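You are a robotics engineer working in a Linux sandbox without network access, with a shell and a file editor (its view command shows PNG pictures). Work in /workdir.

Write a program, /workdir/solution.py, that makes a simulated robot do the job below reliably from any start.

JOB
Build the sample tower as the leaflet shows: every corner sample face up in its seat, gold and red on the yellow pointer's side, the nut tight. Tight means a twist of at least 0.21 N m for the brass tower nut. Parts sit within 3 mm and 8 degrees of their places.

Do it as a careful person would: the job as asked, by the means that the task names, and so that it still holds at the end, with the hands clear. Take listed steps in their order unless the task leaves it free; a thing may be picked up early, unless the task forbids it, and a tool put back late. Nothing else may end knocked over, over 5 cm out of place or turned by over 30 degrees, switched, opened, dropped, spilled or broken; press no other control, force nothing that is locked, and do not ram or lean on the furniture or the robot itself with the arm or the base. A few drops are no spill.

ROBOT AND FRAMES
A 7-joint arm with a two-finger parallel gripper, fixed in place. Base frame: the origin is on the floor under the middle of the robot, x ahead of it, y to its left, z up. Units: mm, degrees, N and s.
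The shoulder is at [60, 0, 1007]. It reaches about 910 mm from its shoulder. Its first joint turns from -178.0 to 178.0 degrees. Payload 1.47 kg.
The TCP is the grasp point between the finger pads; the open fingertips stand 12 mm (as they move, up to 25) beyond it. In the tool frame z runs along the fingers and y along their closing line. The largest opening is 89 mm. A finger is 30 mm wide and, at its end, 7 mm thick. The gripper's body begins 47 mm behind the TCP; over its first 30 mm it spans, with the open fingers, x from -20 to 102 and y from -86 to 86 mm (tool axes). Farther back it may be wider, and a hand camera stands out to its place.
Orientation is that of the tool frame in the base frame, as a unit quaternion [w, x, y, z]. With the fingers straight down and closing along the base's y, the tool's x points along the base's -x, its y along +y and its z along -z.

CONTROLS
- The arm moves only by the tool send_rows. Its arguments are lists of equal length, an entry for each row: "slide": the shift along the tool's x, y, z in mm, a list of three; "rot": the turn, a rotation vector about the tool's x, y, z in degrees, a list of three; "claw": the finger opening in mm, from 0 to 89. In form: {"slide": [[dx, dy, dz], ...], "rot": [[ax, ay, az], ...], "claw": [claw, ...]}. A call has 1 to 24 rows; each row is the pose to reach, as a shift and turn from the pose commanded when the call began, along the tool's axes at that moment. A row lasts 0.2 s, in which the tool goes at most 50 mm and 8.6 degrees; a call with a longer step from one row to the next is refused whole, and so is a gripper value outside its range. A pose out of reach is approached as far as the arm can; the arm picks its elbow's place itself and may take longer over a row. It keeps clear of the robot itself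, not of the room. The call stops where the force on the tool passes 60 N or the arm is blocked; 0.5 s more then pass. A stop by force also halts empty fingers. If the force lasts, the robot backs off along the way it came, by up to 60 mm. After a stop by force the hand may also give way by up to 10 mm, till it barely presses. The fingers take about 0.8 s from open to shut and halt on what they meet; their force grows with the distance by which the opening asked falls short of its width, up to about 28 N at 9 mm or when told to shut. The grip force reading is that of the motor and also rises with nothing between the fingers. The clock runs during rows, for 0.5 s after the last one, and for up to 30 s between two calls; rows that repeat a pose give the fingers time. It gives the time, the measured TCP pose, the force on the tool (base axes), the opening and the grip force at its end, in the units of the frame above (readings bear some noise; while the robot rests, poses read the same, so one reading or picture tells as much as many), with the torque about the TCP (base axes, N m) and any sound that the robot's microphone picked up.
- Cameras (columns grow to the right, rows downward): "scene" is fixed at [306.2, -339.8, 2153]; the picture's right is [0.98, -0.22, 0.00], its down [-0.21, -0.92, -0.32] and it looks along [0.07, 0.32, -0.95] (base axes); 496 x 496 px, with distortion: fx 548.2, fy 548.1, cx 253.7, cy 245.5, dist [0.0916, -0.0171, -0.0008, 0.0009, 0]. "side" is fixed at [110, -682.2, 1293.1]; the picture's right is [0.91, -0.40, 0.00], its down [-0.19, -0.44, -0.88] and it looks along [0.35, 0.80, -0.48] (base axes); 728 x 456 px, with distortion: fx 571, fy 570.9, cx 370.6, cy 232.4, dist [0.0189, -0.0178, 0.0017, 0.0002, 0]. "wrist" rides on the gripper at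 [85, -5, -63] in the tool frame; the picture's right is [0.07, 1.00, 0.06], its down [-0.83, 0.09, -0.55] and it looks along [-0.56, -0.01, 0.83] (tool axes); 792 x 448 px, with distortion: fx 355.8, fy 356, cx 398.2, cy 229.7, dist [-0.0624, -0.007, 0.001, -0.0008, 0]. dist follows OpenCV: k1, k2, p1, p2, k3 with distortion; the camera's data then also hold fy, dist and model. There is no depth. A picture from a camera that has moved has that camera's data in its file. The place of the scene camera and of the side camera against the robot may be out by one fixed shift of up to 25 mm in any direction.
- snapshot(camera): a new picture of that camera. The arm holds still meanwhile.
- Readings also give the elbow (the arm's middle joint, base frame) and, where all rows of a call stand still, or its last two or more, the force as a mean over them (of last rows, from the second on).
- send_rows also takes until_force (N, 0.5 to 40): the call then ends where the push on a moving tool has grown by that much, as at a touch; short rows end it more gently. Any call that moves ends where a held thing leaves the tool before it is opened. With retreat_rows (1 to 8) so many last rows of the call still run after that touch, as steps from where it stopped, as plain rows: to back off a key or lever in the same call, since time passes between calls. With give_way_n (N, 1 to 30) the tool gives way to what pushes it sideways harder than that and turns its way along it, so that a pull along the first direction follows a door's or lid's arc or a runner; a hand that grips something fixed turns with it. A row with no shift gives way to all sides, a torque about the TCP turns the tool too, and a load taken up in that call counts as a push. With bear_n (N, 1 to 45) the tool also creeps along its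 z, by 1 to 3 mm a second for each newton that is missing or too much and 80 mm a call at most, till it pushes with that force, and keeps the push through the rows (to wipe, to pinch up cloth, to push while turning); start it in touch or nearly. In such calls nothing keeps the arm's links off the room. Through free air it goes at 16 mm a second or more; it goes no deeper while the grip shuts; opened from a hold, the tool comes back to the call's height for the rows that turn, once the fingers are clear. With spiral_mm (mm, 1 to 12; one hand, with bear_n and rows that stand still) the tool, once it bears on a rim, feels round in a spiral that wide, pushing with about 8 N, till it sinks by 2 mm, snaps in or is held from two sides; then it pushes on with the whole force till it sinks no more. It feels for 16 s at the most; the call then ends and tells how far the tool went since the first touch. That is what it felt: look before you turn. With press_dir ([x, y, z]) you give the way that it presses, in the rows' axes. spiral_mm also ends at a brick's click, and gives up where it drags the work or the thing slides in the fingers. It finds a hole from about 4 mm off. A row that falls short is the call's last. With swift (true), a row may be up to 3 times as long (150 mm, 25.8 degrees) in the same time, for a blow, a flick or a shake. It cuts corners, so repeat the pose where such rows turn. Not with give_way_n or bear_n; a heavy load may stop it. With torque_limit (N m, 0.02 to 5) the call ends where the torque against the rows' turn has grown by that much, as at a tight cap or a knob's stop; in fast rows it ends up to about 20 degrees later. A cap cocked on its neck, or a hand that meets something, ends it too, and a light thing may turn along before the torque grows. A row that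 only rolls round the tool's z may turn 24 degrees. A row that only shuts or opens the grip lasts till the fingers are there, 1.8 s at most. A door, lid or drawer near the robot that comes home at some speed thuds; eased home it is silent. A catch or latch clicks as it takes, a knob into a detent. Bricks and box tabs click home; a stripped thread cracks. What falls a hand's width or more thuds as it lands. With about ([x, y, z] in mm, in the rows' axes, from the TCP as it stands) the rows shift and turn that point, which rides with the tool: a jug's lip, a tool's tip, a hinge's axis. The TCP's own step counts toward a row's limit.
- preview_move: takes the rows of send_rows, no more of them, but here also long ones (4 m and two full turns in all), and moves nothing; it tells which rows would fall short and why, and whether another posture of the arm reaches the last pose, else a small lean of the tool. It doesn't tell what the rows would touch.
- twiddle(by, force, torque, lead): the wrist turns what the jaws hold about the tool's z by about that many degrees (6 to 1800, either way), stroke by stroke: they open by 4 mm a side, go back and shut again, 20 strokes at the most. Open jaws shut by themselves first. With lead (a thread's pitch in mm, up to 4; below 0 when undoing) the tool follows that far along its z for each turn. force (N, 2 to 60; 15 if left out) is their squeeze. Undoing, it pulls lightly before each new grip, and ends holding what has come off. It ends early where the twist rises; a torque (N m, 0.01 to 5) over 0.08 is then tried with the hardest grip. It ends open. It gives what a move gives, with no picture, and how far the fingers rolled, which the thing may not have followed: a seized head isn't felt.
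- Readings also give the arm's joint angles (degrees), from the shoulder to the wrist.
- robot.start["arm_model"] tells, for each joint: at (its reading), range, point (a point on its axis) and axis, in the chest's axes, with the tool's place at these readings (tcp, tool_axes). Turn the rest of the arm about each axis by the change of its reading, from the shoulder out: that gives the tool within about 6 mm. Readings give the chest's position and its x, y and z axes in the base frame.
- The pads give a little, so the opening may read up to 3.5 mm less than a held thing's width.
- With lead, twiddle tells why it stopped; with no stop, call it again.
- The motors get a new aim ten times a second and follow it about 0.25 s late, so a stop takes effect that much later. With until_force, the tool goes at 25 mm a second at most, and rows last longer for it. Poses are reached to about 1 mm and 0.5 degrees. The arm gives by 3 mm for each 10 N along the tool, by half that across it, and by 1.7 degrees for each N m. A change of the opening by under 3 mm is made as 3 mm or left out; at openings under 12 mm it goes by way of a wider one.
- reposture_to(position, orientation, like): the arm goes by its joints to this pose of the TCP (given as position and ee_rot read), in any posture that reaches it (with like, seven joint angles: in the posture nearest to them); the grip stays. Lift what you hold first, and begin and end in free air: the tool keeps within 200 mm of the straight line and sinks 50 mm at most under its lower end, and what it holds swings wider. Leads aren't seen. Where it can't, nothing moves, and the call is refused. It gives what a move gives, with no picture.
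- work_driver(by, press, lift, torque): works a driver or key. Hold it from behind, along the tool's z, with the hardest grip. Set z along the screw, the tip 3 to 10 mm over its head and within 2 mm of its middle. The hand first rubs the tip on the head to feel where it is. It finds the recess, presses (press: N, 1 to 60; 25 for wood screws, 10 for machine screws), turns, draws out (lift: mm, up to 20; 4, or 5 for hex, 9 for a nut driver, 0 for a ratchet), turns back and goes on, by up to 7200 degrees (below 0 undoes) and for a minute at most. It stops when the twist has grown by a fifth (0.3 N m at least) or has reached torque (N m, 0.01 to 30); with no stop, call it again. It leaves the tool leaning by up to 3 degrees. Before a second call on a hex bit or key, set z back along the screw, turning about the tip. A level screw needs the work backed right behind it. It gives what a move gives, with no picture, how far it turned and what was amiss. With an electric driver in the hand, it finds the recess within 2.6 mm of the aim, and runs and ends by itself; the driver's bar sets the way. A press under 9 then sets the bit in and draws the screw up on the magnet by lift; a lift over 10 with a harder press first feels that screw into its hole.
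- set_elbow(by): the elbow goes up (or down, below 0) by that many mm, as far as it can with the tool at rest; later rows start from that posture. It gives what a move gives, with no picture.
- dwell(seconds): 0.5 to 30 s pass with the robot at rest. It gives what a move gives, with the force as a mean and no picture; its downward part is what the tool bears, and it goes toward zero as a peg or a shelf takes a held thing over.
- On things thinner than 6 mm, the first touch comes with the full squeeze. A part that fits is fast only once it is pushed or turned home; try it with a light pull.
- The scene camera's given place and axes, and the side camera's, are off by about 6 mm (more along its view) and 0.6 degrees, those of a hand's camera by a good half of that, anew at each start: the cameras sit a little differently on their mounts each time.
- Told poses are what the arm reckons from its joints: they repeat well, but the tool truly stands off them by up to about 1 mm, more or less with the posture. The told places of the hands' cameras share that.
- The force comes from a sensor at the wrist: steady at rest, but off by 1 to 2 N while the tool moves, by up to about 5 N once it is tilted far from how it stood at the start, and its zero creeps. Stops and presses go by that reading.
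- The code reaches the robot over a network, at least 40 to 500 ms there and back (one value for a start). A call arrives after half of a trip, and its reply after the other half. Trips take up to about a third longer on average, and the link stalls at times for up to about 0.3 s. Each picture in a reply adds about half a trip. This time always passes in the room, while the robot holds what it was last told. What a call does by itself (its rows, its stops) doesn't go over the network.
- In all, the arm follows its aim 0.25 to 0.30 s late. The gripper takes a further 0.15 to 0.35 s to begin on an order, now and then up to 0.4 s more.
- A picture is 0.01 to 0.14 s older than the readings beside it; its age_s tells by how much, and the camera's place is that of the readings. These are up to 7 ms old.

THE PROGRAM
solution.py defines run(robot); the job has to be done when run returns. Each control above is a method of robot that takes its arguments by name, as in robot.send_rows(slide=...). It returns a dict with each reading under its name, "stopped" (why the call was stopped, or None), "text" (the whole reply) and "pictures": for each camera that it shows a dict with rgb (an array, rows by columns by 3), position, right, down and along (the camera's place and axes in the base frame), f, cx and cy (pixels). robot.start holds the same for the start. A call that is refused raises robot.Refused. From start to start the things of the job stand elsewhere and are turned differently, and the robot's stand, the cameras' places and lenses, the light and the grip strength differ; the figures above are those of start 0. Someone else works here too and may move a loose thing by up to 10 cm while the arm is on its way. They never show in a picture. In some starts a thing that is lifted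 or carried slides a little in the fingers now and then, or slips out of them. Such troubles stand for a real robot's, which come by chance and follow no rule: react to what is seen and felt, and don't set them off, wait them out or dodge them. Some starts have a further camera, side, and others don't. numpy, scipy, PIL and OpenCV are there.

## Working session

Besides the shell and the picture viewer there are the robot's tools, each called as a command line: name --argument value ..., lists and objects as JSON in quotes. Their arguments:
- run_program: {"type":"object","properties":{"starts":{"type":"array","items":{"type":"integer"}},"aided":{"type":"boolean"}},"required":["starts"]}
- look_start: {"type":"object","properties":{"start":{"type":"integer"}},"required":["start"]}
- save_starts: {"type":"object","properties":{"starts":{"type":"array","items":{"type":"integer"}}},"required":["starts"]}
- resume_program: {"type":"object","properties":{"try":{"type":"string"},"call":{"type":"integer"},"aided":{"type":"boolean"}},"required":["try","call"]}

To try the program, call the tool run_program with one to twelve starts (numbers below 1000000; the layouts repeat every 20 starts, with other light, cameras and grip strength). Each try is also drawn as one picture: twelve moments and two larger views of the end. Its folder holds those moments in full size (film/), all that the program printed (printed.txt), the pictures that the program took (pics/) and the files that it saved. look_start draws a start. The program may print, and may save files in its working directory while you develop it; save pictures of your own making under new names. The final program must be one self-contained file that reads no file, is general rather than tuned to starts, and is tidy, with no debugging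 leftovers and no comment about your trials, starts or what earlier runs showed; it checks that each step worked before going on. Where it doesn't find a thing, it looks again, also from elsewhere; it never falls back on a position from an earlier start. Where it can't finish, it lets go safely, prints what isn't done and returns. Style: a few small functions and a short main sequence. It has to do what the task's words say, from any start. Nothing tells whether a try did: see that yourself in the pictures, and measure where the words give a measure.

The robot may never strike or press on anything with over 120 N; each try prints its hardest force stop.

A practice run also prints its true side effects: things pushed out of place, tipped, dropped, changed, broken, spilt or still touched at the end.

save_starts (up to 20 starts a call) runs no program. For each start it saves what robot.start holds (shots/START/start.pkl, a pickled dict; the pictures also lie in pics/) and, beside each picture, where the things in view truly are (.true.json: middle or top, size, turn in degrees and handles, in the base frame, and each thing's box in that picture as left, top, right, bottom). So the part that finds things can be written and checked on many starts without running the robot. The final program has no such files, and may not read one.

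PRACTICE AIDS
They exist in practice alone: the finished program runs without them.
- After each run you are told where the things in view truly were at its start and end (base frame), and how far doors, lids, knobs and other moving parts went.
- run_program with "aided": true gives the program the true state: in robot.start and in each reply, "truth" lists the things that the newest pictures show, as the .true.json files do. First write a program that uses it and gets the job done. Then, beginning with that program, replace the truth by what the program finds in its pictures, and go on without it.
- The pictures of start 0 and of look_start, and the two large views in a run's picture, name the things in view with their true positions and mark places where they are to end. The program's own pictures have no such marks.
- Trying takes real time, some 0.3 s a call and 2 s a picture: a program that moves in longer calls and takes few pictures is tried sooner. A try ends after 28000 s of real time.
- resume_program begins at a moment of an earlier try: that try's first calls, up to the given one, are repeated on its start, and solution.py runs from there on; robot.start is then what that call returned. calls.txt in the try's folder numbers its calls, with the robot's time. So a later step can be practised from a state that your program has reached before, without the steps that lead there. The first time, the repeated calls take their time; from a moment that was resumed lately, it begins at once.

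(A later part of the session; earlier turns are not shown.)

```bash
cd /workdir && ls && wc -l src/*.py && cat dev/build.sh && cat src/f_arm.py
```

```text
dev
pics
runs
shots
solution.py
src
start0
v
   87 src/a_geom.py
   80 src/b_shape.py
   76 src/c_parts.py
  162 src/d_view.py
  407 src/e_find.py
  161 src/f_arm.py
  132 src/g_plan.py
  262 src/h_bench.py
  420 src/i_task.py
 1787 total
#!/bin/bash
# usage: build.sh [final | extra.py]
cd /workdir
if [ "$1" = final ]; then cat src/*.py | grep -v '#D$' > solution.py; else cat src/*.py dev/debug.py $1 > solution.py; fi
python3 -c "import ast;ast.parse(open('solution.py').read())"
# ---------------------------------------------------------------- the arm

WRIST = 247.0          # from the TCP back to the wrist
WRIST_OFFSET = 76.0    # from there across to the forearm's end
REACH = 645.0          # from the shoulder to the forearm's end
ASTRAY = 14.0          # the most by which a long move may miss


def split(pose):
    """A tool pose's heading, and its lean as a rotation vector in the heading's axes."""
    lean = swing(Z, -pose[:3, 2])
    heading = bearing((turn(-lean) @ pose)[:3, 0])
    return heading, apply(turn(-Z * heading), lean)


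def between(a, b, share):
    pose = a @ turn(rotvec(inv(a) @ b) * share)
    pose[:3, 3] += (b - a)[:3, 3] * share
    return pose


def line(start, end, step=40.0):
    distance, angle = apart(start, end)
    count = int(max(distance / step, angle / 7.2)) + 1
    return [between(start, end, k / count) for k in range(1, count + 1)]


class Arm:
    """The robot, commanded by poses in the base frame."""

    def __init__(self, robot):
        self.robot = robot
        self.model = {key: np.array(value) for key, value in robot.start["arm_model"].items()}
        self.chest = np.array(robot.start["chest position"])
        self.shoulder = self.chest + self.model["point"][0]
        self.mount_error = np.zeros(6)
        self.claw = min(89.0, robot.start["gripper_width"])
        self.note(robot.start)
        self.mount = inv(self.pose) @ self.look().told

    def note(self, reply):
        w, *v = reply["ee_rot"]
        self.pose = shift(*reply["position"]) @ turn(unit(np.array(v)) * 2 * np.degrees(np.arctan2(np.linalg.norm(v), w)))
        self.force, self.torque = np.array(reply["ft_force"]), np.array(reply["torque"])
        self.opening, self.joints, self.reply = reply["gripper_width"], np.array(reply["joint angles"]), reply
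        return reply

    def order(self, control, **arguments):
        try:
            return self.note(getattr(self.robot, control)(**arguments))
        except self.robot.Refused as refusal:
            raise Trouble(f"the robot refused a move ({refusal})") from None

    def look(self):
        picture = self.robot.snapshot(camera="wrist")["pictures"]["wrist"]
        return View(picture, self.pose, self.opening, self.mount_error)

    def forward(self, joints):
        """The tool's pose, and the joints' axes and places, at these joint angles."""
        pose, axes, points = shift(*self.chest), [], []
        for axis, point, angle in zip(self.model["axis"], self.model["point"], joints - self.model["at"]):
            axes.append(pose[:3, :3] @ axis)
            points.append(apply(pose, point))
            pose = pose @ shift(*point) @ turn(axis * angle) @ shift(*-point)
        pose = pose @ shift(*self.model["tcp"])
        pose[:3, :3] = pose[:3, :3] @ self.model["tool_axes"].T
        return pose, np.array(axes), np.array(points)

    def stretch(self, pose):
        x, y, z = apply(inv(pose), self.shoulder)
        return np.hypot(z + WRIST, np.hypot(x, y) - WRIST_OFFSET)

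    def drawn_in(self, pose):
        """The pose, brought nearer at the same height if it is beyond easy reach."""
        inward = unit((self.shoulder - apply(pose, -WRIST * Z)) * (1, 1, 0))
        return shift(*inward * 1.2 * max(0, self.stretch(pose) - REACH + 10)) @ pose

    def solve(self, pose, joints, free):
        """Joint angles that reach the pose with the least change of the free joints, or None."""
        joints = np.array(joints, float)
        for _ in range(30):
            at, axes, points = self.forward(joints)
            miss = np.r_[(pose - at)[:3, 3] / 300, np.radians(rotvec(pose @ inv(at)))]
            if np.abs(miss).max() < 2e-3:
                return wrap(joints)
            rates = np.c_[np.cross(axes, at[:3, 3] - points) / 300, axes][free]
            step = np.degrees(rates @ np.linalg.solve(rates.T @ rates + 1e-4 * np.eye(6), miss))
            joints[free] += step * min(1, 25 / np.abs(step).max())
        return None

    def posture(self, pose):
        """Joint angles that reach the pose with the elbow straight up, or None."""
        if not 170 < self.stretch(pose) < REACH:
            return None
        azimuth, _, _, heading = self.polar(pose)[:4]
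        return self.solve(pose, [azimuth, 15, 0, 95, 0, 70, -heading], [0, 1, 3, 4, 5, 6])

    def forearm_room(self, joints, points):
        """How far the forearm's line passes from the highest of the points."""
        forearm = np.linspace(*self.forward(joints)[2][[3, 5]], 12)
        return np.linalg.norm(forearm - points[points[:, 2].argmax()], axis=1).min() if len(points) else np.inf

    def upright_for(self, poses, obstacles):
        """Through how many of the poses the arm can go before its elbow swings too far aside."""
        joints = self.joints
        for count, pose in enumerate(poses):
            joints, upright = self.solve(pose, joints, slice(7)), self.posture(pose)
            if joints is None:
                return count
            if upright is not None and np.abs(joints - upright)[:3].max() > np.clip(self.forearm_room(joints, obstacles) - 85, 12, 40):
                return count
        return len(poses)

    def polar(self, pose):
        """A pose as the wrist's azimuth and radius, the TCP's height, heading against azimuth, and lean."""
        wrist = apply(pose, -WRIST * Z) - self.shoulder
        heading, lean = split(pose)
        return np.r_[bearing(wrist), np.hypot(*wrist[:2]), pose[2, 3], wrap(heading - bearing(wrist)), lean]

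    def unpolar(self, polar):
        azimuth, radius, height, heading = polar[:4]
        pose = shift(*self.shoulder) @ turn(Z * azimuth) @ shift(radius) @ turn(Z * heading) @ turn(polar[4:])
        pose = pose @ FINGERS_DOWN @ shift(z=WRIST)
        pose[2, 3] = height
        return pose

    def arc(self, start, end, turned_by=1.0):
        """Rows that swing round the shoulder, keep the last joint in range and have turned by that share of the way."""
        def poses(shares):
            return [self.unpolar(a + (b - a) * np.r_[[s] * 3, [min(1, s / turned_by)] * 4]) for s in shares]

        a, b = self.polar(start), self.polar(end)
        for polar, joints in ((a, self.joints), (b, self.posture(end))):
            if joints is not None:
                polar[3] = wrap(polar[3] + joints[6]) - joints[6]
        shares = np.linspace(0, 1, 21)
        rows = np.cumsum([0] + [max(np.divide(apart(*pair), (40, 7))) for pair in itertools.pairwise(poses(shares))])
        return poses(np.interp(np.linspace(0, rows[-1], int(rows[-1]) + 2)[1:], rows, shares))

    def follow(self, poses, claw=None, **options):
        self.claw = self.claw if claw is None else float(claw)
        while True:
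            poses = line(self.pose, poses[0], 48) + poses[1:]
            rows = [inv(self.pose) @ pose for pose in poses[:24]]
            reply = self.order("send_rows", slide=[row[:3, 3].tolist() for row in rows],
                               rot=[rotvec(row).tolist() for row in rows], claw=[self.claw] * len(rows), **options)
            if reply["stopped"] or len(poses) <= 24 or max(apart(self.pose, poses[23])) > ASTRAY:
                return reply
            poses = poses[24:]

    def move(self, end, claw=None, step=40.0, **options):
        return self.follow(line(self.pose, end, step), claw, **options)

    def straighten(self):
        """Brings the elbow back on top, in steps so small that the tool hardly stirs."""
        upright, position, orientation = self.posture(self.pose), self.reply["position"], self.reply["ee_rot"]
        if upright is not None and abs(upright - self.joints)[6] < 150:
            for joints in np.linspace(self.joints, upright, 2 + int(np.abs(upright - self.joints)[:3].max() / 21))[1:]:
                self.order("reposture_to", position=position, orientation=orientation, like=joints.tolist())
```

```bash
cd /workdir && cat src/i_task.py | head -520
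```

```text
# ---------------------------------------------------------------- picking up and putting down

def pick(bench, part, grasp):
    arm, (way_in, *way_out) = bench.arm, grasp.way
    room = Planner(bench, part).room(grasp.start @ grasp.hold, grasp.width + 6)
    bench.travel(shift(*way_in) @ grasp.start @ grasp.hold, min(89, grasp.width + np.clip(3 + room, 6, 14)))
    others = [thing for thing in bench.loose + bench.tower if 0 < np.linalg.norm(thing.middle - part.middle) < 150]
    view = arm.look()
    seen = refit(Thing(part.kind, grasp.start), [view], (0.8, 0.8, 0.4, 0, 0, 0.8), screens=others)
    say('  pre', six(inv(grasp.start @ grasp.hold) @ seen.pose @ grasp.hold), seen.score, 'room', room, keep('pre', [view], [seen]))  #D
    if seen.score < max(0.62 - 0.09 * bench.setbacks, 0.44) or apart(seen.pose, grasp.start)[0] > 4:
        raise Trouble(f"the {part.kind.name} is no longer where it was")
    hand = seen.pose @ grasp.hold
    reply = arm.move(hand, until_force=5)
    say('  down', reply['stopped'], six(inv(hand) @ arm.pose), arm.joints.round())  #D
    if apart(arm.pose, hand)[0] > 3:
        raise Trouble(f"the fingers met something beside the {part.kind.name}")
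    arm.follow([arm.pose if reply["stopped"] else hand] * 3, 0)
    if abs(arm.opening - grasp.width) > 4:
        raise Trouble(f"the fingers did not close on the {part.kind.name}")
    bench.loose.remove(part)
    bench.held = Thing(part.kind, inv(arm.pose) @ seen.pose)
    bench.grasp = grasp._replace(hold=inv(bench.held.pose))
    for pose in [shift(*step) @ arm.pose for step in way_out]:
        if arm.move(pose, step=13)["stopped"] or not holding(bench):
            raise Trouble(f"the {part.kind.name} was not lifted")


def holding(bench):
    return bench.held is not None and bench.arm.opening > bench.grasp.width - 5


def in_hand(bench, view):
    """Measures how the held part sits in the fingers, and returns it as it stands in the room."""
    arm, kind = bench.arm, bench.held.kind
    part = Thing(kind, arm.pose @ inv(bench.grasp.hold))
    frame = shift(*apply(arm.pose, Z * fingertip(arm.opening))) @ turn(Z * split(arm.pose)[0])
    spread = np.array((0.8, 0.6, 3, 0.7, 2, 0.7) if kind.period else (0.2, 0.6, 3, 0.3, 0.5, 0))
    seen = refit(part, [view], spread, frame)
    if seen.score < 0.65:
        wide = refit(refit(part, [view], (2, 0.6, 4, 1, 8, 1), frame), [view], spread, frame)
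        seen = wide if wide.score > seen.score + 0.2 else seen
    d = six(inv(frame) @ seen.pose @ inv(part.pose) @ frame)  #D
    say('! slid ' + kind.name if np.abs(d).max() > 2.5 else '  inhand', d, seen.score, arm.opening, keep('inhand', [view], [seen]))  #D
    if not holding(bench) or seen.score < 0.4:
        raise Trouble(f"the {kind.name} does not sit in the fingers")
    bench.held.pose = inv(arm.pose) @ seen.pose
    return seen


def lower(bench, goal, past, force=5):
    """Takes the held part straight toward a pose and a little past it, till it touches; returns the way left."""
    reply = bench.arm.move(raised(goal, -past) @ inv(bench.held.pose), until_force=force)
    say('  lower', bool(reply['stopped']), six(inv(goal) @ bench.arm.pose @ bench.held.pose), bench.arm.force)  #D
    if not holding(bench):
        raise Trouble(f"the {bench.held.kind.name} slipped out")
    return (bench.arm.pose @ bench.held.pose - goal)[2, 3]


def feel_for_hole(arm, width):
    p = arm.pose  #D
    reply = arm.follow([arm.pose] * 2, bear_n=8, spiral_mm=width, press_dir=(-arm.pose[2, :3]).tolist())
    say('! spiral', reply['stopped'], (arm.pose - p)[:3, 3], arm.force)  #D


def release(bench, gap, aside=0.0):
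    """Eases the grip, opens it by a gap while the hand steps aside along the closing line, and withdraws."""
    arm = bench.arm
    hand, width = arm.pose, max(arm.opening, bench.grasp.width)
    arm.follow([hand] * 3, width)
    arm.follow([hand @ shift(y=aside)] * 4, min(89, width + gap))
    bench.held = None
    arm.move(raised(arm.pose, 15) @ shift(z=-25), step=12)


def put_down(bench, pose):
    """Sets the held part down on the table."""
    kind = bench.held.kind
    bench.travel(raised(pose, 30) @ inv(bench.held.pose))
    lower(bench, pose, 10)
    bench.loose.append(Thing(kind, bench.arm.pose @ bench.held.pose, 0.8))
    release(bench, 8)


def plan(bench, planner, part):
    """The best grasp that takes a part straight to the tower."""
    goals = places(bench, part.kind)
    drop = 40 if part.kind.form == "sample" else (above_rod(bench, goals[0], 32) - goals[0])[2, 3]
    return planner.best(planner.takes(part, goals[0], LEANS[part.kind.form]), goals, drop)


def free_poses(bench, part, rest):
    """Poses in which a part could rest so on the table, clear of all else; the handiest first."""
    kind, (attitude, period) = part.kind, rest
    standing = np.vstack([thing.points for thing in bench.loose + bench.tower if thing is not part] + [bench.clutter])[::2]
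    spots = bench.table.flat_spots(kind.radius, bench.tower[0].pose[2, 3])
    spots = spots[cKDTree(standing[:, :2]).query(spots[:, :2])[0] > max(0.7 * kind.radius + 8, min(kind.radius + 30, 70))]
    way = np.abs(np.linalg.norm((spots - bench.arm.shoulder)[:, :2], axis=1) - 500) + 0.3 * np.linalg.norm(spots - part.middle, axis=1)
    for spot in spots[np.argsort(way + 80 * (spots[:, 2] != bench.table.level))[:60]]:
        for angle in range(0, period or 1, 15 if kind.form == "tier" else 45):
            pose = shift(*spot) @ turn(Z * angle) @ attitude
            if clearance(pose, kind.box, standing * (1, 1, 0) + Z * spot[2]) > 7:
                yield pose


def plan_regrasp(bench, planner, part):
    """A grasp that sets a part down where, or how, it can be taken better; its cost includes the step after."""
    def onward(moved):
        cost = plan(bench, planner, moved).cost
        for attitude, _ in moved.kind.rests:
            if cost > 10 and 45 < tilt(moved.pose) - tilt(attitude) < 135:
                poses = [shift(*moved.middle[:2], bench.table.level) @ turn(Z * angle) @ attitude for angle in range(0, 360, 45)]
                cost = min(cost, tilt(moved.pose) / 9 + planner.best(planner.takes(moved, poses[0], REGRASP_LEANS), poses, 30).cost)
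        return cost

    best = Grasp(np.inf)
    for rest in part.kind.rests if tilt(part.pose) > 45 else part.kind.rests[:1]:
        takes, least = planner.takes(part, rest[0], REGRASP_LEANS)[:20], tilt(rest[0]) / 9
        for tried, pose in enumerate(free_poses(bench, part, rest) if takes else ()):
            grasp = planner.best(takes, [pose], 30)
            if grasp.cost + least < best.cost:
                best = min(best, grasp._replace(cost=grasp.cost + onward(Thing(part.kind, pose))), key=lambda way: way.cost)
            if best.cost < takes[0].cost + least + 1.5 + 0.2 * tried:
                break
    return best


def move_tower_aside(bench, part):
    """Slides the tower clear of a part that has fallen beside it, easing its weight by the rod."""
    arm, foot, planner = bench.arm, bench.tower[0], Planner(bench)
    away, others = (foot.middle - part.middle) * (1, 1, 0), [thing.points for thing in bench.loose if thing is not part]
    standing = cKDTree(np.vstack(others + [bench.clutter, arm.shoulder])[:, :2])
    steps = [np.r_[way, 0] for radius in range(30, 131, 20) for way in circle(radius) if way @ away[:2] > -10 * radius]
    steps = [step for step in steps if bench.table.covers(foot.points + step, bench.table.lane).all()
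             and standing.query((foot.middle + step)[:2])[0] > 125]
    height = max([ROD_SHOULDER * foot.kind.scale - 18] + [(t.pose - foot.pose)[2, 3] + t.kind.height + 2 for t in bench.tower[1:]])
    hands = [foot.pose @ hand_at(Z * (height + fingertip(10)), angle) for angle in range(0, 360, 90)]

    def cost(way):
        step, hand = way
        return (planner.passage(hand, 30, [30 * Z, step, step + 30 * Z]) + 2 * abs(unit(step) @ hand[:3, 0])
                + 0.1 * max(0, 190 - np.linalg.norm(away + step)) + 0.1 * max(80, abs(arm.polar(shift(*step) @ hand)[1] - 500)))

    if not steps:
        raise Trouble(f"there is no room to take the {part.kind.name}")
    step, hand = min(itertools.product(steps, hands), key=cost)
    say('! tower aside', step, cost((step, hand)), len(steps))  #D
    bench.travel(raised(hand, 30), 30)
    if arm.move(hand, until_force=5)["stopped"]:
        raise Trouble("the fingers met something beside the rod")
    arm.follow([hand] * 3, 0)
    arm.follow([shift(*share * step + 5 * Z) @ hand for share in np.linspace(0, 1, 20)] + [shift(*step) @ hand] * 3)
    say('  carry', (arm.pose - hand)[:3, 3], arm.force, arm.torque, arm.opening)  #D
    arm.follow([arm.pose] * 3, 30)
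    arm.move(raised(arm.pose, 50))
    for thing in bench.tower:
        thing.pose = shift(*step) @ thing.pose
    bench.measure_tower()


# ---------------------------------------------------------------- building

def seat(kind, tier_pose, foot):
    """Where a sample belongs on its tier."""
    quarters = round(bearing((inv(tier_pose) @ foot.pose)[:2, 0]) / 90)
    way_out = (TIERS[kind.size][0] - 3.37 - SAMPLES[kind.size][0] / 2) * kind.scale
    return tier_pose @ turn(Z * (90 * quarters + SEAT_TURNS[kind.colour])) @ shift(way_out, way_out, PLATE * kind.scale)


def places(bench, kind):
    """The equally good poses that a part may have on the tower."""
    foot = bench.tower[0]
    if kind.form == "sample":
        return [levelled(Thing(kind, seat(kind, top_floor(bench.tower)[0].pose, foot))).pose]
    height = FOOT_TOP * kind.scale + sum(t.kind.height for t in bench.tower[1:] if t.kind.form != "sample")
    return [foot.pose @ shift(z=height) @ turn(Z * angle) for angle in range(90, 450, kind.period or 15)]


def above_rod(bench, goal, gap):
    foot = bench.tower[0]
    return raised(goal, foot.pose[2, 3] + foot.kind.height + gap - goal[2, 3])


def aim_at_rod(bench, goal):
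    """Brings the held part just over the rod's top; returns its place on the tower as seen from there."""
    bench.travel(above_rod(bench, goal, 32) @ inv(bench.held.pose))
    view = bench.arm.look()
    part = in_hand(bench, view)
    if part.kind.form != "tier":          # a tier hides the tower
        move, support = tower_move(bench.tower, [view], (0.7, 0.7, 0.3, 0, 0, 0.2), screens=[part])
        say('  rod', (move @ goal - goal)[:3, 3], support, keep('rod', [view], bench.tower[:1] + top_floor(bench.tower)))  #D
        if support < 0.45:
            raise Trouble("the tower is no longer where it was")
        goal = move @ goal
    lower(bench, above_rod(bench, goal, 4), 0)
    return goal


def thread(bench):
    """Slides the held part down the rod and lets it go at the bottom."""
    arm, kind, goal = bench.arm, bench.held.kind, aim_at_rod(bench, bench.grasp.goal)
    for _ in range(4):
        left = lower(bench, goal, 2, 6)
        if left < 12 and (left > 2.5 or kind.form == "tier"):
            view = arm.look()
            part = in_hand(bench, view)
            left = (part.pose - goal)[2, 3]
            rod = refit(bench.tower[0], [view], (1, 1, 0.3, 0, 0, 0.2), screens=[part] + bench.tower[1:])
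            say('  on rod', rod.score, keep('onrod', [view], [rod]))  #D
            if kind.form == "tier" and rod.score < 0.3:
                raise Trouble(f"the {kind.name} missed the rod")
        if left < 2.5:
            release(bench, 10)
            return
        feel_for_hole(arm, 4)
    raise Trouble(f"the {kind.name} does not go down the rod")


def lay(bench):
    """Lowers the held sample into its seat, measured anew on the way down."""
    arm, kind, (tier, *placed) = bench.arm, bench.held.kind, top_floor(bench.tower)
    bench.travel(raised(bench.grasp.goal, 40) @ inv(bench.held.pose))
    for attempt in range(4):
        view = arm.look()
        seen = refit(tier, [view], (1, 1, 0.3, 0.4, 0.4, 1), screens=[in_hand(bench, view), bench.tower[0]] + placed)
        goal = seat(kind, seen.pose, bench.tower[0]) @ shift(-0.3, -0.3)          # the inner stop has the wider chamfer
        say('  tier', six(inv(bench.grasp.goal) @ goal), seen.score, keep('tier', [view], [seen]))  #D
        if seen.score < 0.5:
            raise Trouble("the tower is no longer where it was")
        on_fence = FENCE_TOP * kind.scale + 1 - apply(inv(bench.held.pose), Z * fingertip(arm.opening))[2]
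        if attempt and lower(bench, raised(goal, np.clip(on_fence, 0, 3)), 0.7) < 1.4 + 0.6 * attempt:
            release(bench, 3.6, np.sign((goal - seen.pose)[:3, 3] @ arm.pose[:3, 1]))      # away from the next sample
            return
        lower(bench, goal, -9)
    raise Trouble(f"the {kind.name} does not go into its seat")


def start_nut(bench):
    """Presses the held nut onto the stud and turns it, till a light pull shows that the thread has caught."""
    arm = bench.arm
    goal = min(places(bench, bench.held.kind), key=lambda pose: abs(arm.polar(pose @ bench.grasp.hold)[3] - 75))
    for attempt in range(3):
        lower(bench, aim_at_rod(bench, goal), -4)
        if attempt:
            feel_for_hole(arm, 3)
        arm.follow([arm.pose @ turn(Z * max(0, 15 * k)) for k in range(-5, 13)], bear_n=5)
        hand = arm.pose
        say('  started', hand[:3, 3], arm.force, arm.joints, arm.reply['stopped'])  #D
        arm.move(raised(hand, 14), step=1.5, until_force=9)
        say('  pull', (arm.pose - hand)[:3, 3], arm.force, arm.reply['stopped'])  #D
        if (arm.pose - hand)[2, 3] < 2.5:
            return
    raise Trouble("the nut does not catch on its thread")


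def nut_grip(bench):
    """Where the TCP holds the nut once it is down, the fingertips clear of the header."""
    return apply(places(bench, bench.kit["nut"])[0], Z * (4.5 + fingertip(bench.grasp.width)))


def run_down(bench):
    """Spins the nut down its thread with a light grip, till it stops at the first stroke."""
    arm = bench.arm
    for _ in range(7):
        lead = np.clip((arm.pose[2, 3] - nut_grip(bench)[2]) / 2.5, 0.1, PITCH)          # a call makes about 2.5 turns
        reply = arm.order("twiddle", by=1800, force=8, torque=0.07, lead=float(lead))
        say('  twiddle', reply.get('fingers rolled'), reply['stopped'], arm.pose[:3, 3], arm.force)  #D
        if arm.opening < 20:
            break
        if reply["stopped"] and abs(reply["fingers rolled"]) < 60:
            return
    raise Trouble("the nut does not run down")


def twist(bench, steps, torque, push):
    """Turns the nut on in small steps while pressing the tower onto the table; tells whether it felt tight."""
    arm = bench.arm
    azimuth, _, _, heading = arm.polar(arm.pose)[:4]
    hand = hand_at(nut_grip(bench), azimuth + np.clip(wrap(heading + arm.joints[6]) - arm.joints[6], -120, 120))
    arm.follow(arm.arc(arm.pose, raised(hand, 8)), 45)
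    arm.move(hand)
    arm.follow([hand] * 4, 0)
    reply = arm.follow([arm.pose @ turn(Z * max(0, 2 * k)) for k in range(-3, steps + 1)], bear_n=push, torque_limit=torque)
    say('  tighten', torque, push, reply['stopped'], six(inv(hand) @ arm.pose), arm.force, '%.2f' % arm.torque[2], arm.opening)  #D
    felt = ("torque" in (reply["stopped"] or "") or arm.torque[2] > TIGHT + 0.035) and abs(arm.opening - bench.grasp.width) < 4
    arm.follow([arm.pose] * 3, 45)
    arm.move(raised(arm.pose, 15))
    return felt


def screw(bench):
    """Puts the held nut on the stud, runs it down and twists it tight, pressing harder if the tower turns along."""
    arm, kind = bench.arm, bench.held.kind
    start_nut(bench)
    bench.held, felt, turned = None, 0, 0.0
    run_down(bench)
    arm.move(raised(arm.pose, 15), 45)
    for _ in range(10):
        move, _ = tower_move(bench.tower, [arm.look()], (1.5, 1.5, 0.3, 0, 0, 5), screens=[Thing(kind, places(bench, kind)[0])])
        say('  turned', six(inv(bench.tower[0].pose) @ move @ bench.tower[0].pose), _)  #D
        for thing in bench.tower:
            thing.pose = move @ thing.pose
        turned += abs(rotvec(move)[2])
        if felt == 2 or turned > 20:
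            break
        felt += twist(bench, 10 if turned < 2 else 5, TIGHT + 0.09 + 0.03 * felt, min(4.5 + turned, 12))
        bench.tight = felt > 0


def install(bench, kind):
    """Takes a part to the tower, first setting it down afresh as often as that is needed."""
    for _ in range(6):
        part = bench.locate(kind)
        planner = Planner(bench, part)
        grasp = plan(bench, planner, part)
        detour = plan_regrasp(bench, planner, part) if grasp.cost > 7 else Grasp(np.inf)
        say('  plan', grasp.cost, grasp.width, detour.cost)  #D
        if grasp.cost < min(detour.cost + 4, 30):
            pick(bench, part, grasp)
            return {"sample": lay, "nut": screw}.get(kind.form, thread)(bench)
        beside = np.linalg.norm(part.middle - bench.tower[0].pose[:3, 3]) < 175 and part.middle[2] < bench.table.level + 30
        if detour.cost < (36 if beside else 50):
            say('! regrasp', kind.name, tilt(part.pose), tilt(detour.goal), detour.goal[:3, 3], detour.way[-1])  #D
            pick(bench, part, detour)
            put_down(bench, detour.goal)
        elif beside:
            move_tower_aside(bench, part)
        else:
            break
    raise Trouble(f"there is no way to take the {kind.name}")


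def back_off(bench):
    """Puts back what the hand still holds, or else notes where it was lost, and withdraws."""
    arm = bench.arm
    arm.order("dwell", seconds=1.0)
    if holding(bench):
        try:
            put_down(bench, shift(*bench.grasp.way[-1][:2]) @ bench.grasp.start)
        except Trouble:
            arm.order("dwell", seconds=1.0)
    if holding(bench):
        arm.move(raised(arm.pose, -300), until_force=4)
    if bench.held:
        below = np.r_[apply(arm.pose, bench.held.middle)[:2], bench.table.level]
        bench.held, bench.lost_at = None, [below] + [tier.middle for tier in top_floor(bench.tower)[:1]]
    arm.follow([arm.pose] * 3, min(89, arm.opening + 6))
    bench.stand_back()


def check(bench, kind, least, count=2):
    """Counts a part to the tower if it is seen in its place, with at least that share of its outline."""
    part = Thing(kind, places(bench, kind)[0])
    views = bench.measure_tower(count, [part])
    if kind.form == "sample":
        tier, *placed = top_floor(bench.tower)
        tier.pose = refit(tier, views, (0.7, 0.7, 0.5, 1, 1, 1.5), screens=bench.tower[:1] + placed + [part]).pose
        part.pose = seat(kind, tier.pose, bench.tower[0])
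        say('  tier on foot', six(inv(bench.tower[0].pose) @ tier.pose), 'colour', *[top.overlap(part, top.uncovered(placed))[0] for top in bench.tops(views, part.pose[2, 3])])  #D
    seen = refit(part, views, (1.5, 1.5, 2, 2, 2, 2), screens=bench.tower)
    if kind.form == "sample" and (seen.pose - part.pose)[2, 3] < -1.5:          # misled by gloss: it cannot lie below its seat
        seen = refit(part, views, (1.5, 1.5, 0.3, 0.3, 0.3, 2), screens=bench.tower)
    say('  CHECK', six(inv(part.pose) @ seen.pose), seen.score, least, keep('check', views[:1], [seen]))  #D
    in_place = seen.score > least and kind.alike(part.pose, seen.pose, 2.5, 4.5)
    if in_place and kind.form == "sample":
        x, y, z = apply(inv(part.pose), seen.pose[:3, 3])
        colour = max(top.overlap(part, top.uncovered(placed))[0] for top in bench.tops(views, part.pose[2, 3]))
        in_place = colour > 0.25 and max(x, y) + z / 2 < 1.6 + 0.2 * bench.setbacks          # else it rides on the fence
    if in_place:
        bench.tower.append(seen)
    elif seen.score > least and count < 4:
        say('! second look', kind.name)  #D
        return check(bench, kind, least, 4)
    bench.lost_at = [] if in_place else bench.lost_at + [seen.middle]
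    return in_place


def insist(step, *arguments):
    """Does a step, beginning it anew up to twice after a mishap."""
    for _ in range(2):
        try:
            return step(*arguments)
        except Trouble as trouble:
            print("Once more:", trouble)
            say('! again', step.__name__)  #D
    return step(*arguments)


def add(bench, kind):
    """Adds a part to the tower, trying again after a mishap."""
    for attempt in range(7):
        bench.setbacks = attempt
        try:
            install(bench, kind)
            least = 0.5
        except Trouble as trouble:
            print(f"Trouble with the {kind.name}: {trouble}")
            say('!', bench.arm.reply['t'], kind.name, ':', str(trouble)[:70], bench.arm.pose[:3, 3].round(), bench.arm.opening)  #D
            insist(back_off, bench)
            least = 0.68
        if insist(check, bench, kind, least):
            return
        say('! not in place' * (least < .6))  #D
    raise Trouble(f"the {kind.name} could not be put in its place")


def run(robot):
    bench = Bench(robot)
    STATE['bench'] = bench  #D
    try:
        insist(bench.survey)
        insist(bench.measure_tower, 3)
        while bench.needed:
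            add(bench, bench.needed[0])
        bench.stand_back()
    except Trouble as trouble:
        print("Stopped:", trouble)
        bench.arm.move(raised(bench.arm.pose, 40), min(89, bench.arm.opening + 6), until_force=10)
    undone = [kind.name for kind in bench.needed] + ["tightening the nut"] * (not bench.tight)
    print("Not done: " + ", ".join(undone) if undone else "The tower is built and the nut is tight.")
```

```bash
cd /workdir && cat src/h_bench.py && cat src/g_plan.py
```

```text
# ---------------------------------------------------------------- the bench: what stands where

LOOKOUTS = ((78, 500), (55, 640), (45, 440), (25, 620), (15, 420), (-5, 600), (-15, 440), (-45, 420))   # azimuth, radius
SIDES = ((-60, 0, 0), (60, 0, 0), (0, 0, 0), (-110, 0, 0), (110, 0, 0),                                 # heading, lean, squint
         (0, -15, 23), (0, -15, -23), (0, -30, 23), (0, -30, -23))
MORE_SIDES = ((-155, 0, 0), (155, 0, 0), (-85, 15, 0), (85, 15, 0), (-135, 15, 0), (135, 15, 0),
              (0, -45, 23), (0, -45, -23), (0, -60, 23), (0, -60, -23))


def top_floor(tower):
    """The top tier and what is on it."""
    tiers = [k for k, thing in enumerate(tower) if thing.kind.form == "tier"]
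    return tower[tiers[-1]:] if tiers else []


def tower_move(tower, views, spread, start=np.eye(4), screens=()):
    """How the tower has moved from where it is believed to be, and how well that fits the views."""
    tower = [Thing(thing.kind, start @ thing.pose) for thing in tower]
    move, support = refit_together(tower[:1] + top_floor(tower), views, spread, shift(*tower[0].pose[:3, 3]), tower + list(screens))
    return move @ start, support


class Bench:
    """The arm, the loose parts, the tower so far, and the part in the hand (posed in the tool's frame)."""

    def __init__(self, robot):
        self.arm, self.table, self.kit = Arm(robot), None, make_kit(1.015)
        self.loose, self.doubtful, self.tower, self.lost_at = [], [], [], []
        self.held, self.grasp, self.setbacks, self.tight = None, None, 0, False
        self.clutter = self.ledge = np.zeros((0, 3))

    @property
    def needed(self):
        return [self.kit[name] for name in STEPS[len(self.tower[1:]):]]

    def obstacles(self, without=None):
        return np.vstack([thing.points for thing in self.loose + self.tower if thing is not without] + [self.ledge])

    # ---- moving about

    def route(self, goal, opening):
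        """Poses that lead over a goal, clear of the parts and the rod; a held part stays low till it nears the tower."""
        def safe_height(pose):
            for height in np.arange(0, 300, 15) + (min(pose[2, 3], low) if self.held else pose[2, 3]):
                hand = arm.drawn_in(raised(pose, height - pose[2, 3]))
                if clearance(hand, boxes, obstacles) > 19 and clearance(hand, boxes, self.clutter) > leeway:
                    break
            return height

        arm, obstacles, boxes = self.arm, self.obstacles()[::3], hand_boxes(opening)
        if self.held:
            boxes = np.r_[boxes, [(self.held.points.min(0), self.held.points.max(0))]]
        if self.tower and not (self.held and self.held.kind.form == "sample"):
            berth = np.mgrid[-100:101:25, -100:101:25, 15:191:25].reshape(3, -1).T * self.tower[0].kind.scale
            obstacles = np.r_[obstacles, apply(self.tower[0].pose, berth[np.hypot(*berth.T[:2]) < 105])]
        low = min(arm.pose[2, 3], goal[2, 3])
        leeway = min(15, *(clearance(pose, boxes, self.clutter) for pose in (arm.pose, goal))) - 10
        poses = [arm.pose] + arm.arc(arm.pose, goal, 0.6 if self.held else 1.0)
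        heights = ndimage.maximum_filter1d([safe_height(pose) for pose in poses], 3)
        heights[[0, -1]] = np.maximum(heights[[0, -1]], (arm.pose[2, 3], goal[2, 3]))
        if self.held:
            near = [np.linalg.norm((pose - self.tower[0].pose)[:2, 3]) < 190 for pose in poses]
            heights[near] = heights[near].max(initial=0)
        heights = np.minimum(np.maximum.accumulate(heights), np.maximum.accumulate(heights[::-1])[::-1])
        if self.held: say('  route', (heights - heights[0]).round().astype(int), heights[0] - arm.pose[2, 3], leeway)  #D
        return [arm.drawn_in(raised(pose, height - pose[2, 3])) for pose, height in zip(poses, heights)]

    def travel(self, goal, claw=None):
        """Goes over to a pose, keeping the elbow up, and comes down on it gently."""
        arm, way, obstacles = self.arm, self.route(goal, max(self.arm.opening, claw or 0)), self.obstacles()
        while way:
            count = max(1, arm.upright_for(way + [goal], obstacles))
            leg, way = way[:count], way[count:]
            stopped = arm.follow([row for a, b in itertools.pairwise([arm.pose] + leg) for row in line(a, b, 45)], claw)["stopped"]
            if stopped or max(apart(arm.pose, leg[-1])) > ASTRAY:
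                raise Trouble(f"the arm did not get where it should ({stopped})")
            if count == len(leg):
                arm.straighten()
        if max(apart(arm.pose, goal)) > 3:
            stopped = arm.follow(leg[-1:] + line(leg[-1], goal), until_force=10)["stopped"]
        if stopped or max(apart(arm.pose, goal)) > 5:
            raise Trouble(f"the arm did not come down where it should ({stopped})")

    def go_to_lookout(self, azimuth, radius):
        self.travel(hand_at(self.arm.shoulder + apply(turn(Z * azimuth), (radius, 0, 78)), azimuth, -30), 89)

    def stand_back(self):
        self.go_to_lookout(bearing(self.arm.pose[:3, 3] - self.arm.shoulder), 400)

    # ---- looking

    def overview(self, offset=0):
        """Views of the whole table from high up."""
        views = []
        for azimuth, radius in LOOKOUTS:
            self.go_to_lookout(azimuth + offset, radius + 4 * offset)
            views.append(self.arm.look())
        return views

    def viewpoints(self, point, sides, distance):
        """Free poses from which the camera faces a point, each as near to that distance as may be."""
        planner, poses = Planner(self), []
        for heading, lean, squint in sides:
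            hand = hand_at((0, 0, 0), heading + bearing(point - self.arm.shoulder), lean)
            gaze = hand @ self.arm.mount @ turn(Y * squint)
            tries = (shift(*point - apply(gaze, Z * (distance + extra))) @ hand for extra in (0, 40, 80, 130))
            poses += itertools.islice((p for p in tries if planner.cost(p, 89) < 1.5 and planner.room(p, 89) > 25), 1)
        return poses

    def look_from(self, poses):
        views, poses = [], sorted(poses, key=lambda pose: self.arm.polar(pose)[3] * np.sign(self.arm.joints[6]))
        for pose in poses:
            self.travel(pose, 89)
            views.append(self.arm.look())
        return views

    def views_of(self, point, count=2, distance=210):
        """Looks at a point from near by, and from sides as different as can be reached."""
        def hidden(pose):
            eye, ring = (pose @ self.arm.mount)[:3, 3], point + np.c_[circle(20, 8), [8] * 8]
            return np.mean(np.any([thing.hides(eye, ring) for thing in self.tower if thing.kind.size], 0))

        def merit(poses):
            rays = [(pose @ self.arm.mount)[:3, 3] - point for pose in poses]
            angle = min(np.linalg.norm(swing(*pair)) for pair in itertools.combinations(rays, 2))
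            flaws = sum(0.1 * np.linalg.norm(ray) + 25 * (unit(ray)[2] > 0.97) for ray in rays)
            return min(angle, 45) - flaws - 60 * sum(map(hidden, poses))

        poses = self.viewpoints(point, SIDES, distance)
        if sum(hidden(pose) < 0.3 for pose in poses) < count:
            poses += self.viewpoints(point, MORE_SIDES, distance)
        return self.look_from(max(itertools.combinations(poses, count), key=merit, default=poses))

    def tops(self, views, level=None):
        return [TopView(view, self.table, level) for view in views]

    def survey(self):
        """Finds the table, the foot and the parts, and calibrates the camera and the kit's size on a tier."""
        arm, views = self.arm, []
        for offset in (0, 10, -10):
            views += self.overview(offset)
            self.table = Table(views, arm.shoulder)
            tiers = find_things(self.tops(views), [self.kit[size + " tier"] for size in SIZES])
            if len(tiers) > 1:
                self.table.learn(views, tiers)
                foot = max((top.foot_guess(self.kit["foot"]) for top in self.tops(views)), key=lambda guess: guess.score)
                if foot.score > 0.2:
                    break
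        else:
            raise Trouble("the foot and the tiers were not found")
        self.loose, self.tower = tiers, [foot]
        self.clutter = self.table.clutter(self.tops(views), tiers + [foot])
        self.calibrate(min(tiers, key=lambda tier: abs(np.linalg.norm((tier.middle - arm.shoulder)[:2]) - 450)), views)
        foot, *tiers = [refit(Thing(self.kit[t.kind.name], t.pose), views, (4, 4, 4, 0, 0, 3)) for t in [foot] + tiers]
        tops = self.tops(views)
        samples = find_things(tops[::-1], [kind for kind in self.needed if kind.form == "sample"], tiers + [foot])
        parts = find_things(tops, [kind for kind in self.needed if not kind.size], samples + tiers + [foot])
        self.loose, self.tower = tiers + parts + samples, [foot]
        self.clutter = self.table.clutter(tops, self.loose + self.tower)
        self.table.learn_mats([tiers + parts, samples], foot)
        say('found', len(self.loose), [(t.kind.name, round(float(t.score), 2)) for t in self.loose if t.score < .74], keep('survey', views, self.loose))  #D

    def calibrate(self, tier, far_views):
        views = [view for view in far_views if view.shows(tier.points).mean() > 0.7]
        poses = self.viewpoints(tier.middle, ((-120, 0, 0), (120, 0, 0), (0, -30, 20)), 250)
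        poses += self.viewpoints(tier.middle, ((-90, -30, 0), (-60, 0, 0), (0, 0, -15), (60, 0, 0), (90, 20, 0)), 185)
        close = self.look_from(poses)
        error, seen, scale = self_calibrate(tier, views + close)
        say("cal", len(close), error, "%.3f" % scale, seen.score, 'f', close[0].focal[0], self.arm.mount[:3, 3], keep("cal", close, [seen]))  #D
        self.arm.mount_error[:], self.kit, self.table.level = error, make_kit(scale), seen.pose[2, 3]
        self.scale = scale  #D

    def update(self, tops, lost):
        self.loose = find_things(tops, self.needed, self.tower + self.doubtful, self.loose, lost)

    def inspect(self, point, lost=None):
        """Looks closely round a point, on the table or on the top tier, and brings the map up to date there."""
        views, floor = self.views_of(point), top_floor(self.tower)
        if floor and point[2] > floor[0].pose[2, 3]:
            tops, kind = self.tops(views, floor[0].pose[2, 3] + PLATE), self.needed[0]
            there = [thing for thing in self.loose if coincide(thing, floor[0], 0.3)]
            found = [thing for thing in find_things(tops, [kind], floor[1:], there, lost) if coincide(thing, floor[0], 0.3)]
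            self.loose = found + [thing for thing in self.loose if thing not in there]
        else:
            tops, grid = self.tops(views), level_grid(point[:2] - 90, 60, 3.0, self.table.level - 1)
            self.update(tops, lost)
            votes = sum((top.sample(top.uncovered(self.loose) * (0.3 - top.masks["table"]), grid) for top in tops), np.zeros((60, 60)))
            self.ledge = grid[ndimage.binary_opening(votes > 0, iterations=2)]          # a mat stands above the bare top
        say(' inspect', point, len(self.loose), '/', len(self.needed), keep('inspect', views, self.loose))  #D

    def measure(self, kind):
        """Looks closely at the likeliest part of this kind on the map; returns it if it is there."""
        for _ in range(3):
            guess = max((t for t in self.loose if t.kind is kind), key=lambda t: t.score - 0.001 * tilt(t.pose), default=None)
            if guess is None:
                break
            self.inspect(guess.middle, kind if tilt(guess.pose) > 45 else None)
            self.loose = [thing for thing in self.loose if thing is not guess]
            for thing in self.loose:
                if thing.kind is kind and np.linalg.norm(thing.middle - guess.middle) < 40:
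                    say('! weak ' * bool(thing.score < .7) + kind.name, 'at', thing.pose[:3, 3], 'tilt', tilt(thing.pose), thing.score)  #D
                    return thing
            say('! not there', kind.name, guess.middle)  #D
        return None

    def search(self, kind):
        """Looks for a part where it was lost, then all over the table and round the tower; yields after each look."""
        while self.lost_at:
            point = self.lost_at.pop(0)
            if sum(thing.kind is kind and thing.score > 0.7 for thing in self.loose) < self.needed.count(kind):
                self.inspect(point, kind)
        yield
        for offset in (-5, 5):
            for twin in [thing for thing in self.loose if thing.kind.colour == kind.colour and thing.kind is not kind]:
                yield self.inspect(twin.middle, kind)          # it may have been taken for another size
            say('! overview for', kind.name)  #D
            yield self.update(self.tops(self.overview(offset)), kind)
            for tier in top_floor(self.tower)[:1]:
                yield self.inspect(tier.middle + 6 * offset * Y, kind)
            for angle in range(0, 360, 120):
                yield self.inspect(apply(self.tower[0].pose @ turn(Z * (angle + 6 * offset)), (130, 0, 10)), kind)

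    def locate(self, kind):
        """Finds a loose part of this kind; takes one that fits poorly only if there is no better."""
        self.doubtful = []
        for _ in self.search(kind):
            part = self.measure(kind)
            if part and part.score > 0.7:
                return part
            if part:
                self.loose.remove(part)
                self.doubtful.append(part)
        self.loose, self.doubtful = self.loose + self.doubtful, []
        part = self.measure(kind)
        if not part:
            raise Trouble(f"the {kind.name} was not found")
        return part

    def measure_tower(self, count=2, newcomers=()):
        """Measures the tower, with or without these parts, searching for it if it has been moved; returns the views."""
        def best(views, spread, starts):
            moves = [tower_move(tower, views, spread, start) for tower in towers for start in starts]
            return max(moves, key=lambda move: move[1])

        towers = [self.tower + list(newcomers)] + [self.tower] * len(newcomers)
        for attempt in range(4):
            foot, top = towers[0][0].pose, towers[0][-1].pose
            views = self.views_of(apply(foot, Z * max(110, (top - foot)[2, 3])), count, 230 + 40 * attempt)
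            move, support = best(views, (2, 2, 0.5 if towers[0][1:] else 2, 0, 0, 1.5), [np.eye(4)])
            supports = [best([view], (0.7, 0.7, 0.5, 0, 0, 0.3), [move])[1] for view in views]
            say('  tower', six(inv(foot) @ move @ foot), *supports, keep('tower', views, [Thing(t.kind, move @ t.pose) for t in self.tower[:1] + top_floor(towers[0])]))  #D
            if min(supports) < 0.5:
                starts = [shift(x, y) for x in range(-100, 101, 20) for y in range(-100, 101, 20) if np.hypot(x, y) < 115]
                move, support = best(views[-1:], (8, 8, 0, 0, 0, 8), starts)
                say('! tower search', six(inv(foot) @ move @ foot), support)  #D
            for thing in towers[0] if support > 0.4 else ():
                thing.pose = move @ thing.pose
            if min(supports) >= 0.5:
                return views
        raise Trouble("the tower was not found")


# ---------------------------------------------------------------- choosing grasps

LEANS = {"sleeve": [35], "tier": [35], "sample": [0], "header": [0, -20, 20], "nut": [0]}   # 35 lets the rod pass the gripper
REGRASP_LEANS = [quarter + lean for quarter in range(0, 360, 90) for lean in (0, 25, 40, 50, 65)]

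# hold is the hand in the part's frame; way lists its shifts from there: one before the grip, the others after it
Grasp = collections.namedtuple("Grasp", "cost start hold width way goal", defaults=[None] * 5)


def hand_boxes(opening):
    """Fingers, body, cable box, camera and wrist."""
    return np.array(finger_boxes(opening) + [
        ((-22, -52, -77), (22, 52, -47)), ((-36, -52, -150), (36, 52, -77)), ((-56, -21, -128), (0, 21, -89)),
        ((0, -26, -125), (102, 26, -70)), ((0, -26, -125), (115, 26, -84)), ((-55, -55, -300), (55, 55, -150))])


def clearance(hand, boxes, points):
    """The least distance from the points to the boxes that ride on the hand; below zero inside."""
    local = apply(inv(hand), points)
    local = local[((local > boxes[:, 0].min(0) - 30) & (local < boxes[:, 1].max(0) + 30)).all(1), None]
    out = np.maximum(boxes[:, 0] - local, local - boxes[:, 1])
    return (np.linalg.norm(out.clip(0), axis=-1) + out.max(-1).clip(None, 0)).min(initial=30.0)


def lowest(hand, boxes):
    return hand[2, 3] + (boxes * hand[2, :3]).min(1).sum(1).min()


def grips(kind):
    """Where a part can be held: (frame between the pads, its y along their closing line; width; cost)."""
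    if kind.form == "sample":
        length, width, _ = np.array(SAMPLES[kind.size]) * kind.scale
        side, inner = (length - width) / 2, length / 2 - width - 18.5
        ways = [(shift(inner, side, 8.5), 0, width, 1.5), (shift(side, inner, 8.5), 90, width, 1.5),
                (shift(0, side, 8.5), 270, length, 0), (shift(side, 0, 8.5), 180, length, 0)]
    else:
        heights, width, step = {"tier": ([16], 2 * HUB, 90), "header": ([17], 20.7, 180),
                                "sleeve": ([12.5, 17], 24.6, 15), "nut": ([8], 29.6, 15)}[kind.form]
        ways = [(shift(z=height * kind.scale), angle, width * kind.scale, cost)
                for cost, height in enumerate(heights) for angle in range(0, 180, step)]
    if kind.form == "sleeve":
        ways.append((shift(z=kind.height / 2) @ turn(Y * -90), 90, kind.height, 0))
    if kind.form == "header":
        ways.append((shift(z=kind.height / 2), 90, 68 * kind.scale, 2))
    flips = {0: 0, 180: 1.2 * (kind.form == "sample")}          # a held sample is measured best with its free leg toward the camera
    return [(frame @ turn(Z * (angle + flip)), width, cost + flips[flip]) for frame, angle, width, cost in ways for flip in flips]


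def deepest(aims, floors, width):
    """The shift from the pads' aim to the TCP that takes a part deepest, the fingertips above the floors."""
    def depth(aside):
        return min([9] + [(aim[2, 3] - floor - 16 * abs(aim[2, 0]) - aside * aim[2, 0]) / -aim[2, 2]
                          for aim, floor in zip(aims, floors)])

    aside = max((0, 3, -3, 6, -6, 8, -8), key=lambda aside: depth(aside) - 0.055 * aside ** 2)
    return shift(-aside, 0, depth(aside) - fingertip(width)), depth(aside)


class Planner:
    """Rates poses of the hand among obstacles; the lower the cost the better."""

    def __init__(self, bench, without=None):
        self.arm, self.obstacles, self.clutter = bench.arm, bench.obstacles(without), bench.clutter
        self.level, self.roofs, self.known = bench.table.level, bench.tower[2:3], {}

    def room(self, hand, opening):
        boxes = hand_boxes(opening)
        return clearance(hand, boxes, self.obstacles[self.obstacles[:, 2] > lowest(hand, boxes) - 0.8])

    def cost(self, hand, opening):
        key = (hand.round(2) + 0.0).tobytes(), opening
            self.known[key] = self.rate(hand, opening)

    def rate(self, hand, opening):
        joints = self.arm.posture(hand)
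        if joints is None or abs(joints[6]) > 170 or abs(joints[4]) > 110 or joints[5] < 10 or joints[3] < 35:
            return np.inf
        over_rod = self.arm.forearm_room(joints, self.obstacles)
        return (np.interp(self.room(hand, opening), (-20, -2, 0, 2, 6, 15), (200, 30, 5, 1.5, 0.2, 0))
                + np.interp(clearance(hand, hand_boxes(opening), self.clutter), (-50, 0, 15, 30), (40, 4, 0.5, 0))
                + 30 * ramp(over_rod, 108, 70) ** 2 + 2 * ramp(abs(joints[6]), 110, 170) ** 2
                + 2 * ramp(joints[5], 20, 10) + ramp(joints[3], 135, 170) + ramp(joints[3], 50, 35))

    def finger_floor(self, kind, pose):
        """How low the fingertips may go beside a part."""
        bottom = apply(pose, kind.blob.corners)[:, 2].min()
        if kind.form == "tier":
            return pose[2, 3] + PLATE * kind.scale + 1.8
        return bottom + (FENCE_TOP * kind.scale + 1 if kind.form == "sample" and bottom > self.level + 25 else 2.5)

    def outward(self, part):
        """The level shift that brings a part out from under the tower's lowest tier, or None."""
        for roof in self.roofs:
            away, box = unit((part.middle - roof.middle) * (1, 1, 0)), roof.kind.box - [Z * 30, Z * 10]
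            for distance in range(0, 100, 10):
                if clearance(roof.pose, box, part.points + distance * away) > 8:
                    return distance * away if distance else None
        return None

    def takes(self, part, goal, leans):
        """The ways to pick a part up that can leave it in the goal's attitude, with these leans of the hand against it."""
        kind, slant, found = part.kind, 0.1 + np.radians(apart(part.pose, levelled(part).pose)[1]), []
        outward, floors = self.outward(part), {max(self.finger_floor(kind, part.pose), least) for least in (0, self.level)}
        goal_floor = self.finger_floor(kind, goal) - 7 * (kind.form in ("nut", "header"))          # too low to be set right down when turned
        for twin, (frame, width, cost), lean, floor in itertools.product(kind.twins, grips(kind), leans, floors):
            start, aim = part.pose @ twin, frame @ turn(Y * lean) @ FINGERS_DOWN
            aims = start @ aim, goal @ aim
            if all(at[2, 2] < -0.5 and at[2, 0] > -0.69 and abs(at[2, 1]) < slant for at in aims):
                back, depth = deepest(aims, (floor, goal_floor), width)
                if depth > -2 and clearance(aim @ back, hand_boxes(width + 2), kind.blob.points) > 0:
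                    slope = aims[0][:3, 2] / aims[0][2, 2]
                    way = [38 * Z] * 2 if outward is None else [38 * slope, 11 * slope, 11 * slope + outward]
                    cost += 8 * ramp(depth, 2, -2) + 0.3 * (lean != leans[0]) + self.passage(aims[0] @ back, width + 6, way)
                    found.append(Grasp(cost, start, aim @ back, width, way))
        return sorted((take for take in found if take.cost < 40), key=lambda take: take.cost)

    def passage(self, hand, opening, way):
        return max(self.cost(shift(*step) @ hand, opening) for step in [0 * Z] + way)

    def best(self, takes, goals, drop):
        """The best of these ways to bring a part down on one of the goals from so far above it."""
        best = Grasp(np.inf)
        for take, goal in itertools.product(takes, goals):
            if take.cost < best.cost:
                roll = self.arm.polar(goal @ take.hold)[3] - self.arm.polar(take.start @ take.hold)[3]
                cost = take.cost + self.passage(goal @ take.hold, take.width + 4, [drop * Z]) + 0.002 * abs(roll)
                best = take._replace(cost=cost, goal=goal) if cost < best.cost else best
        return best
```

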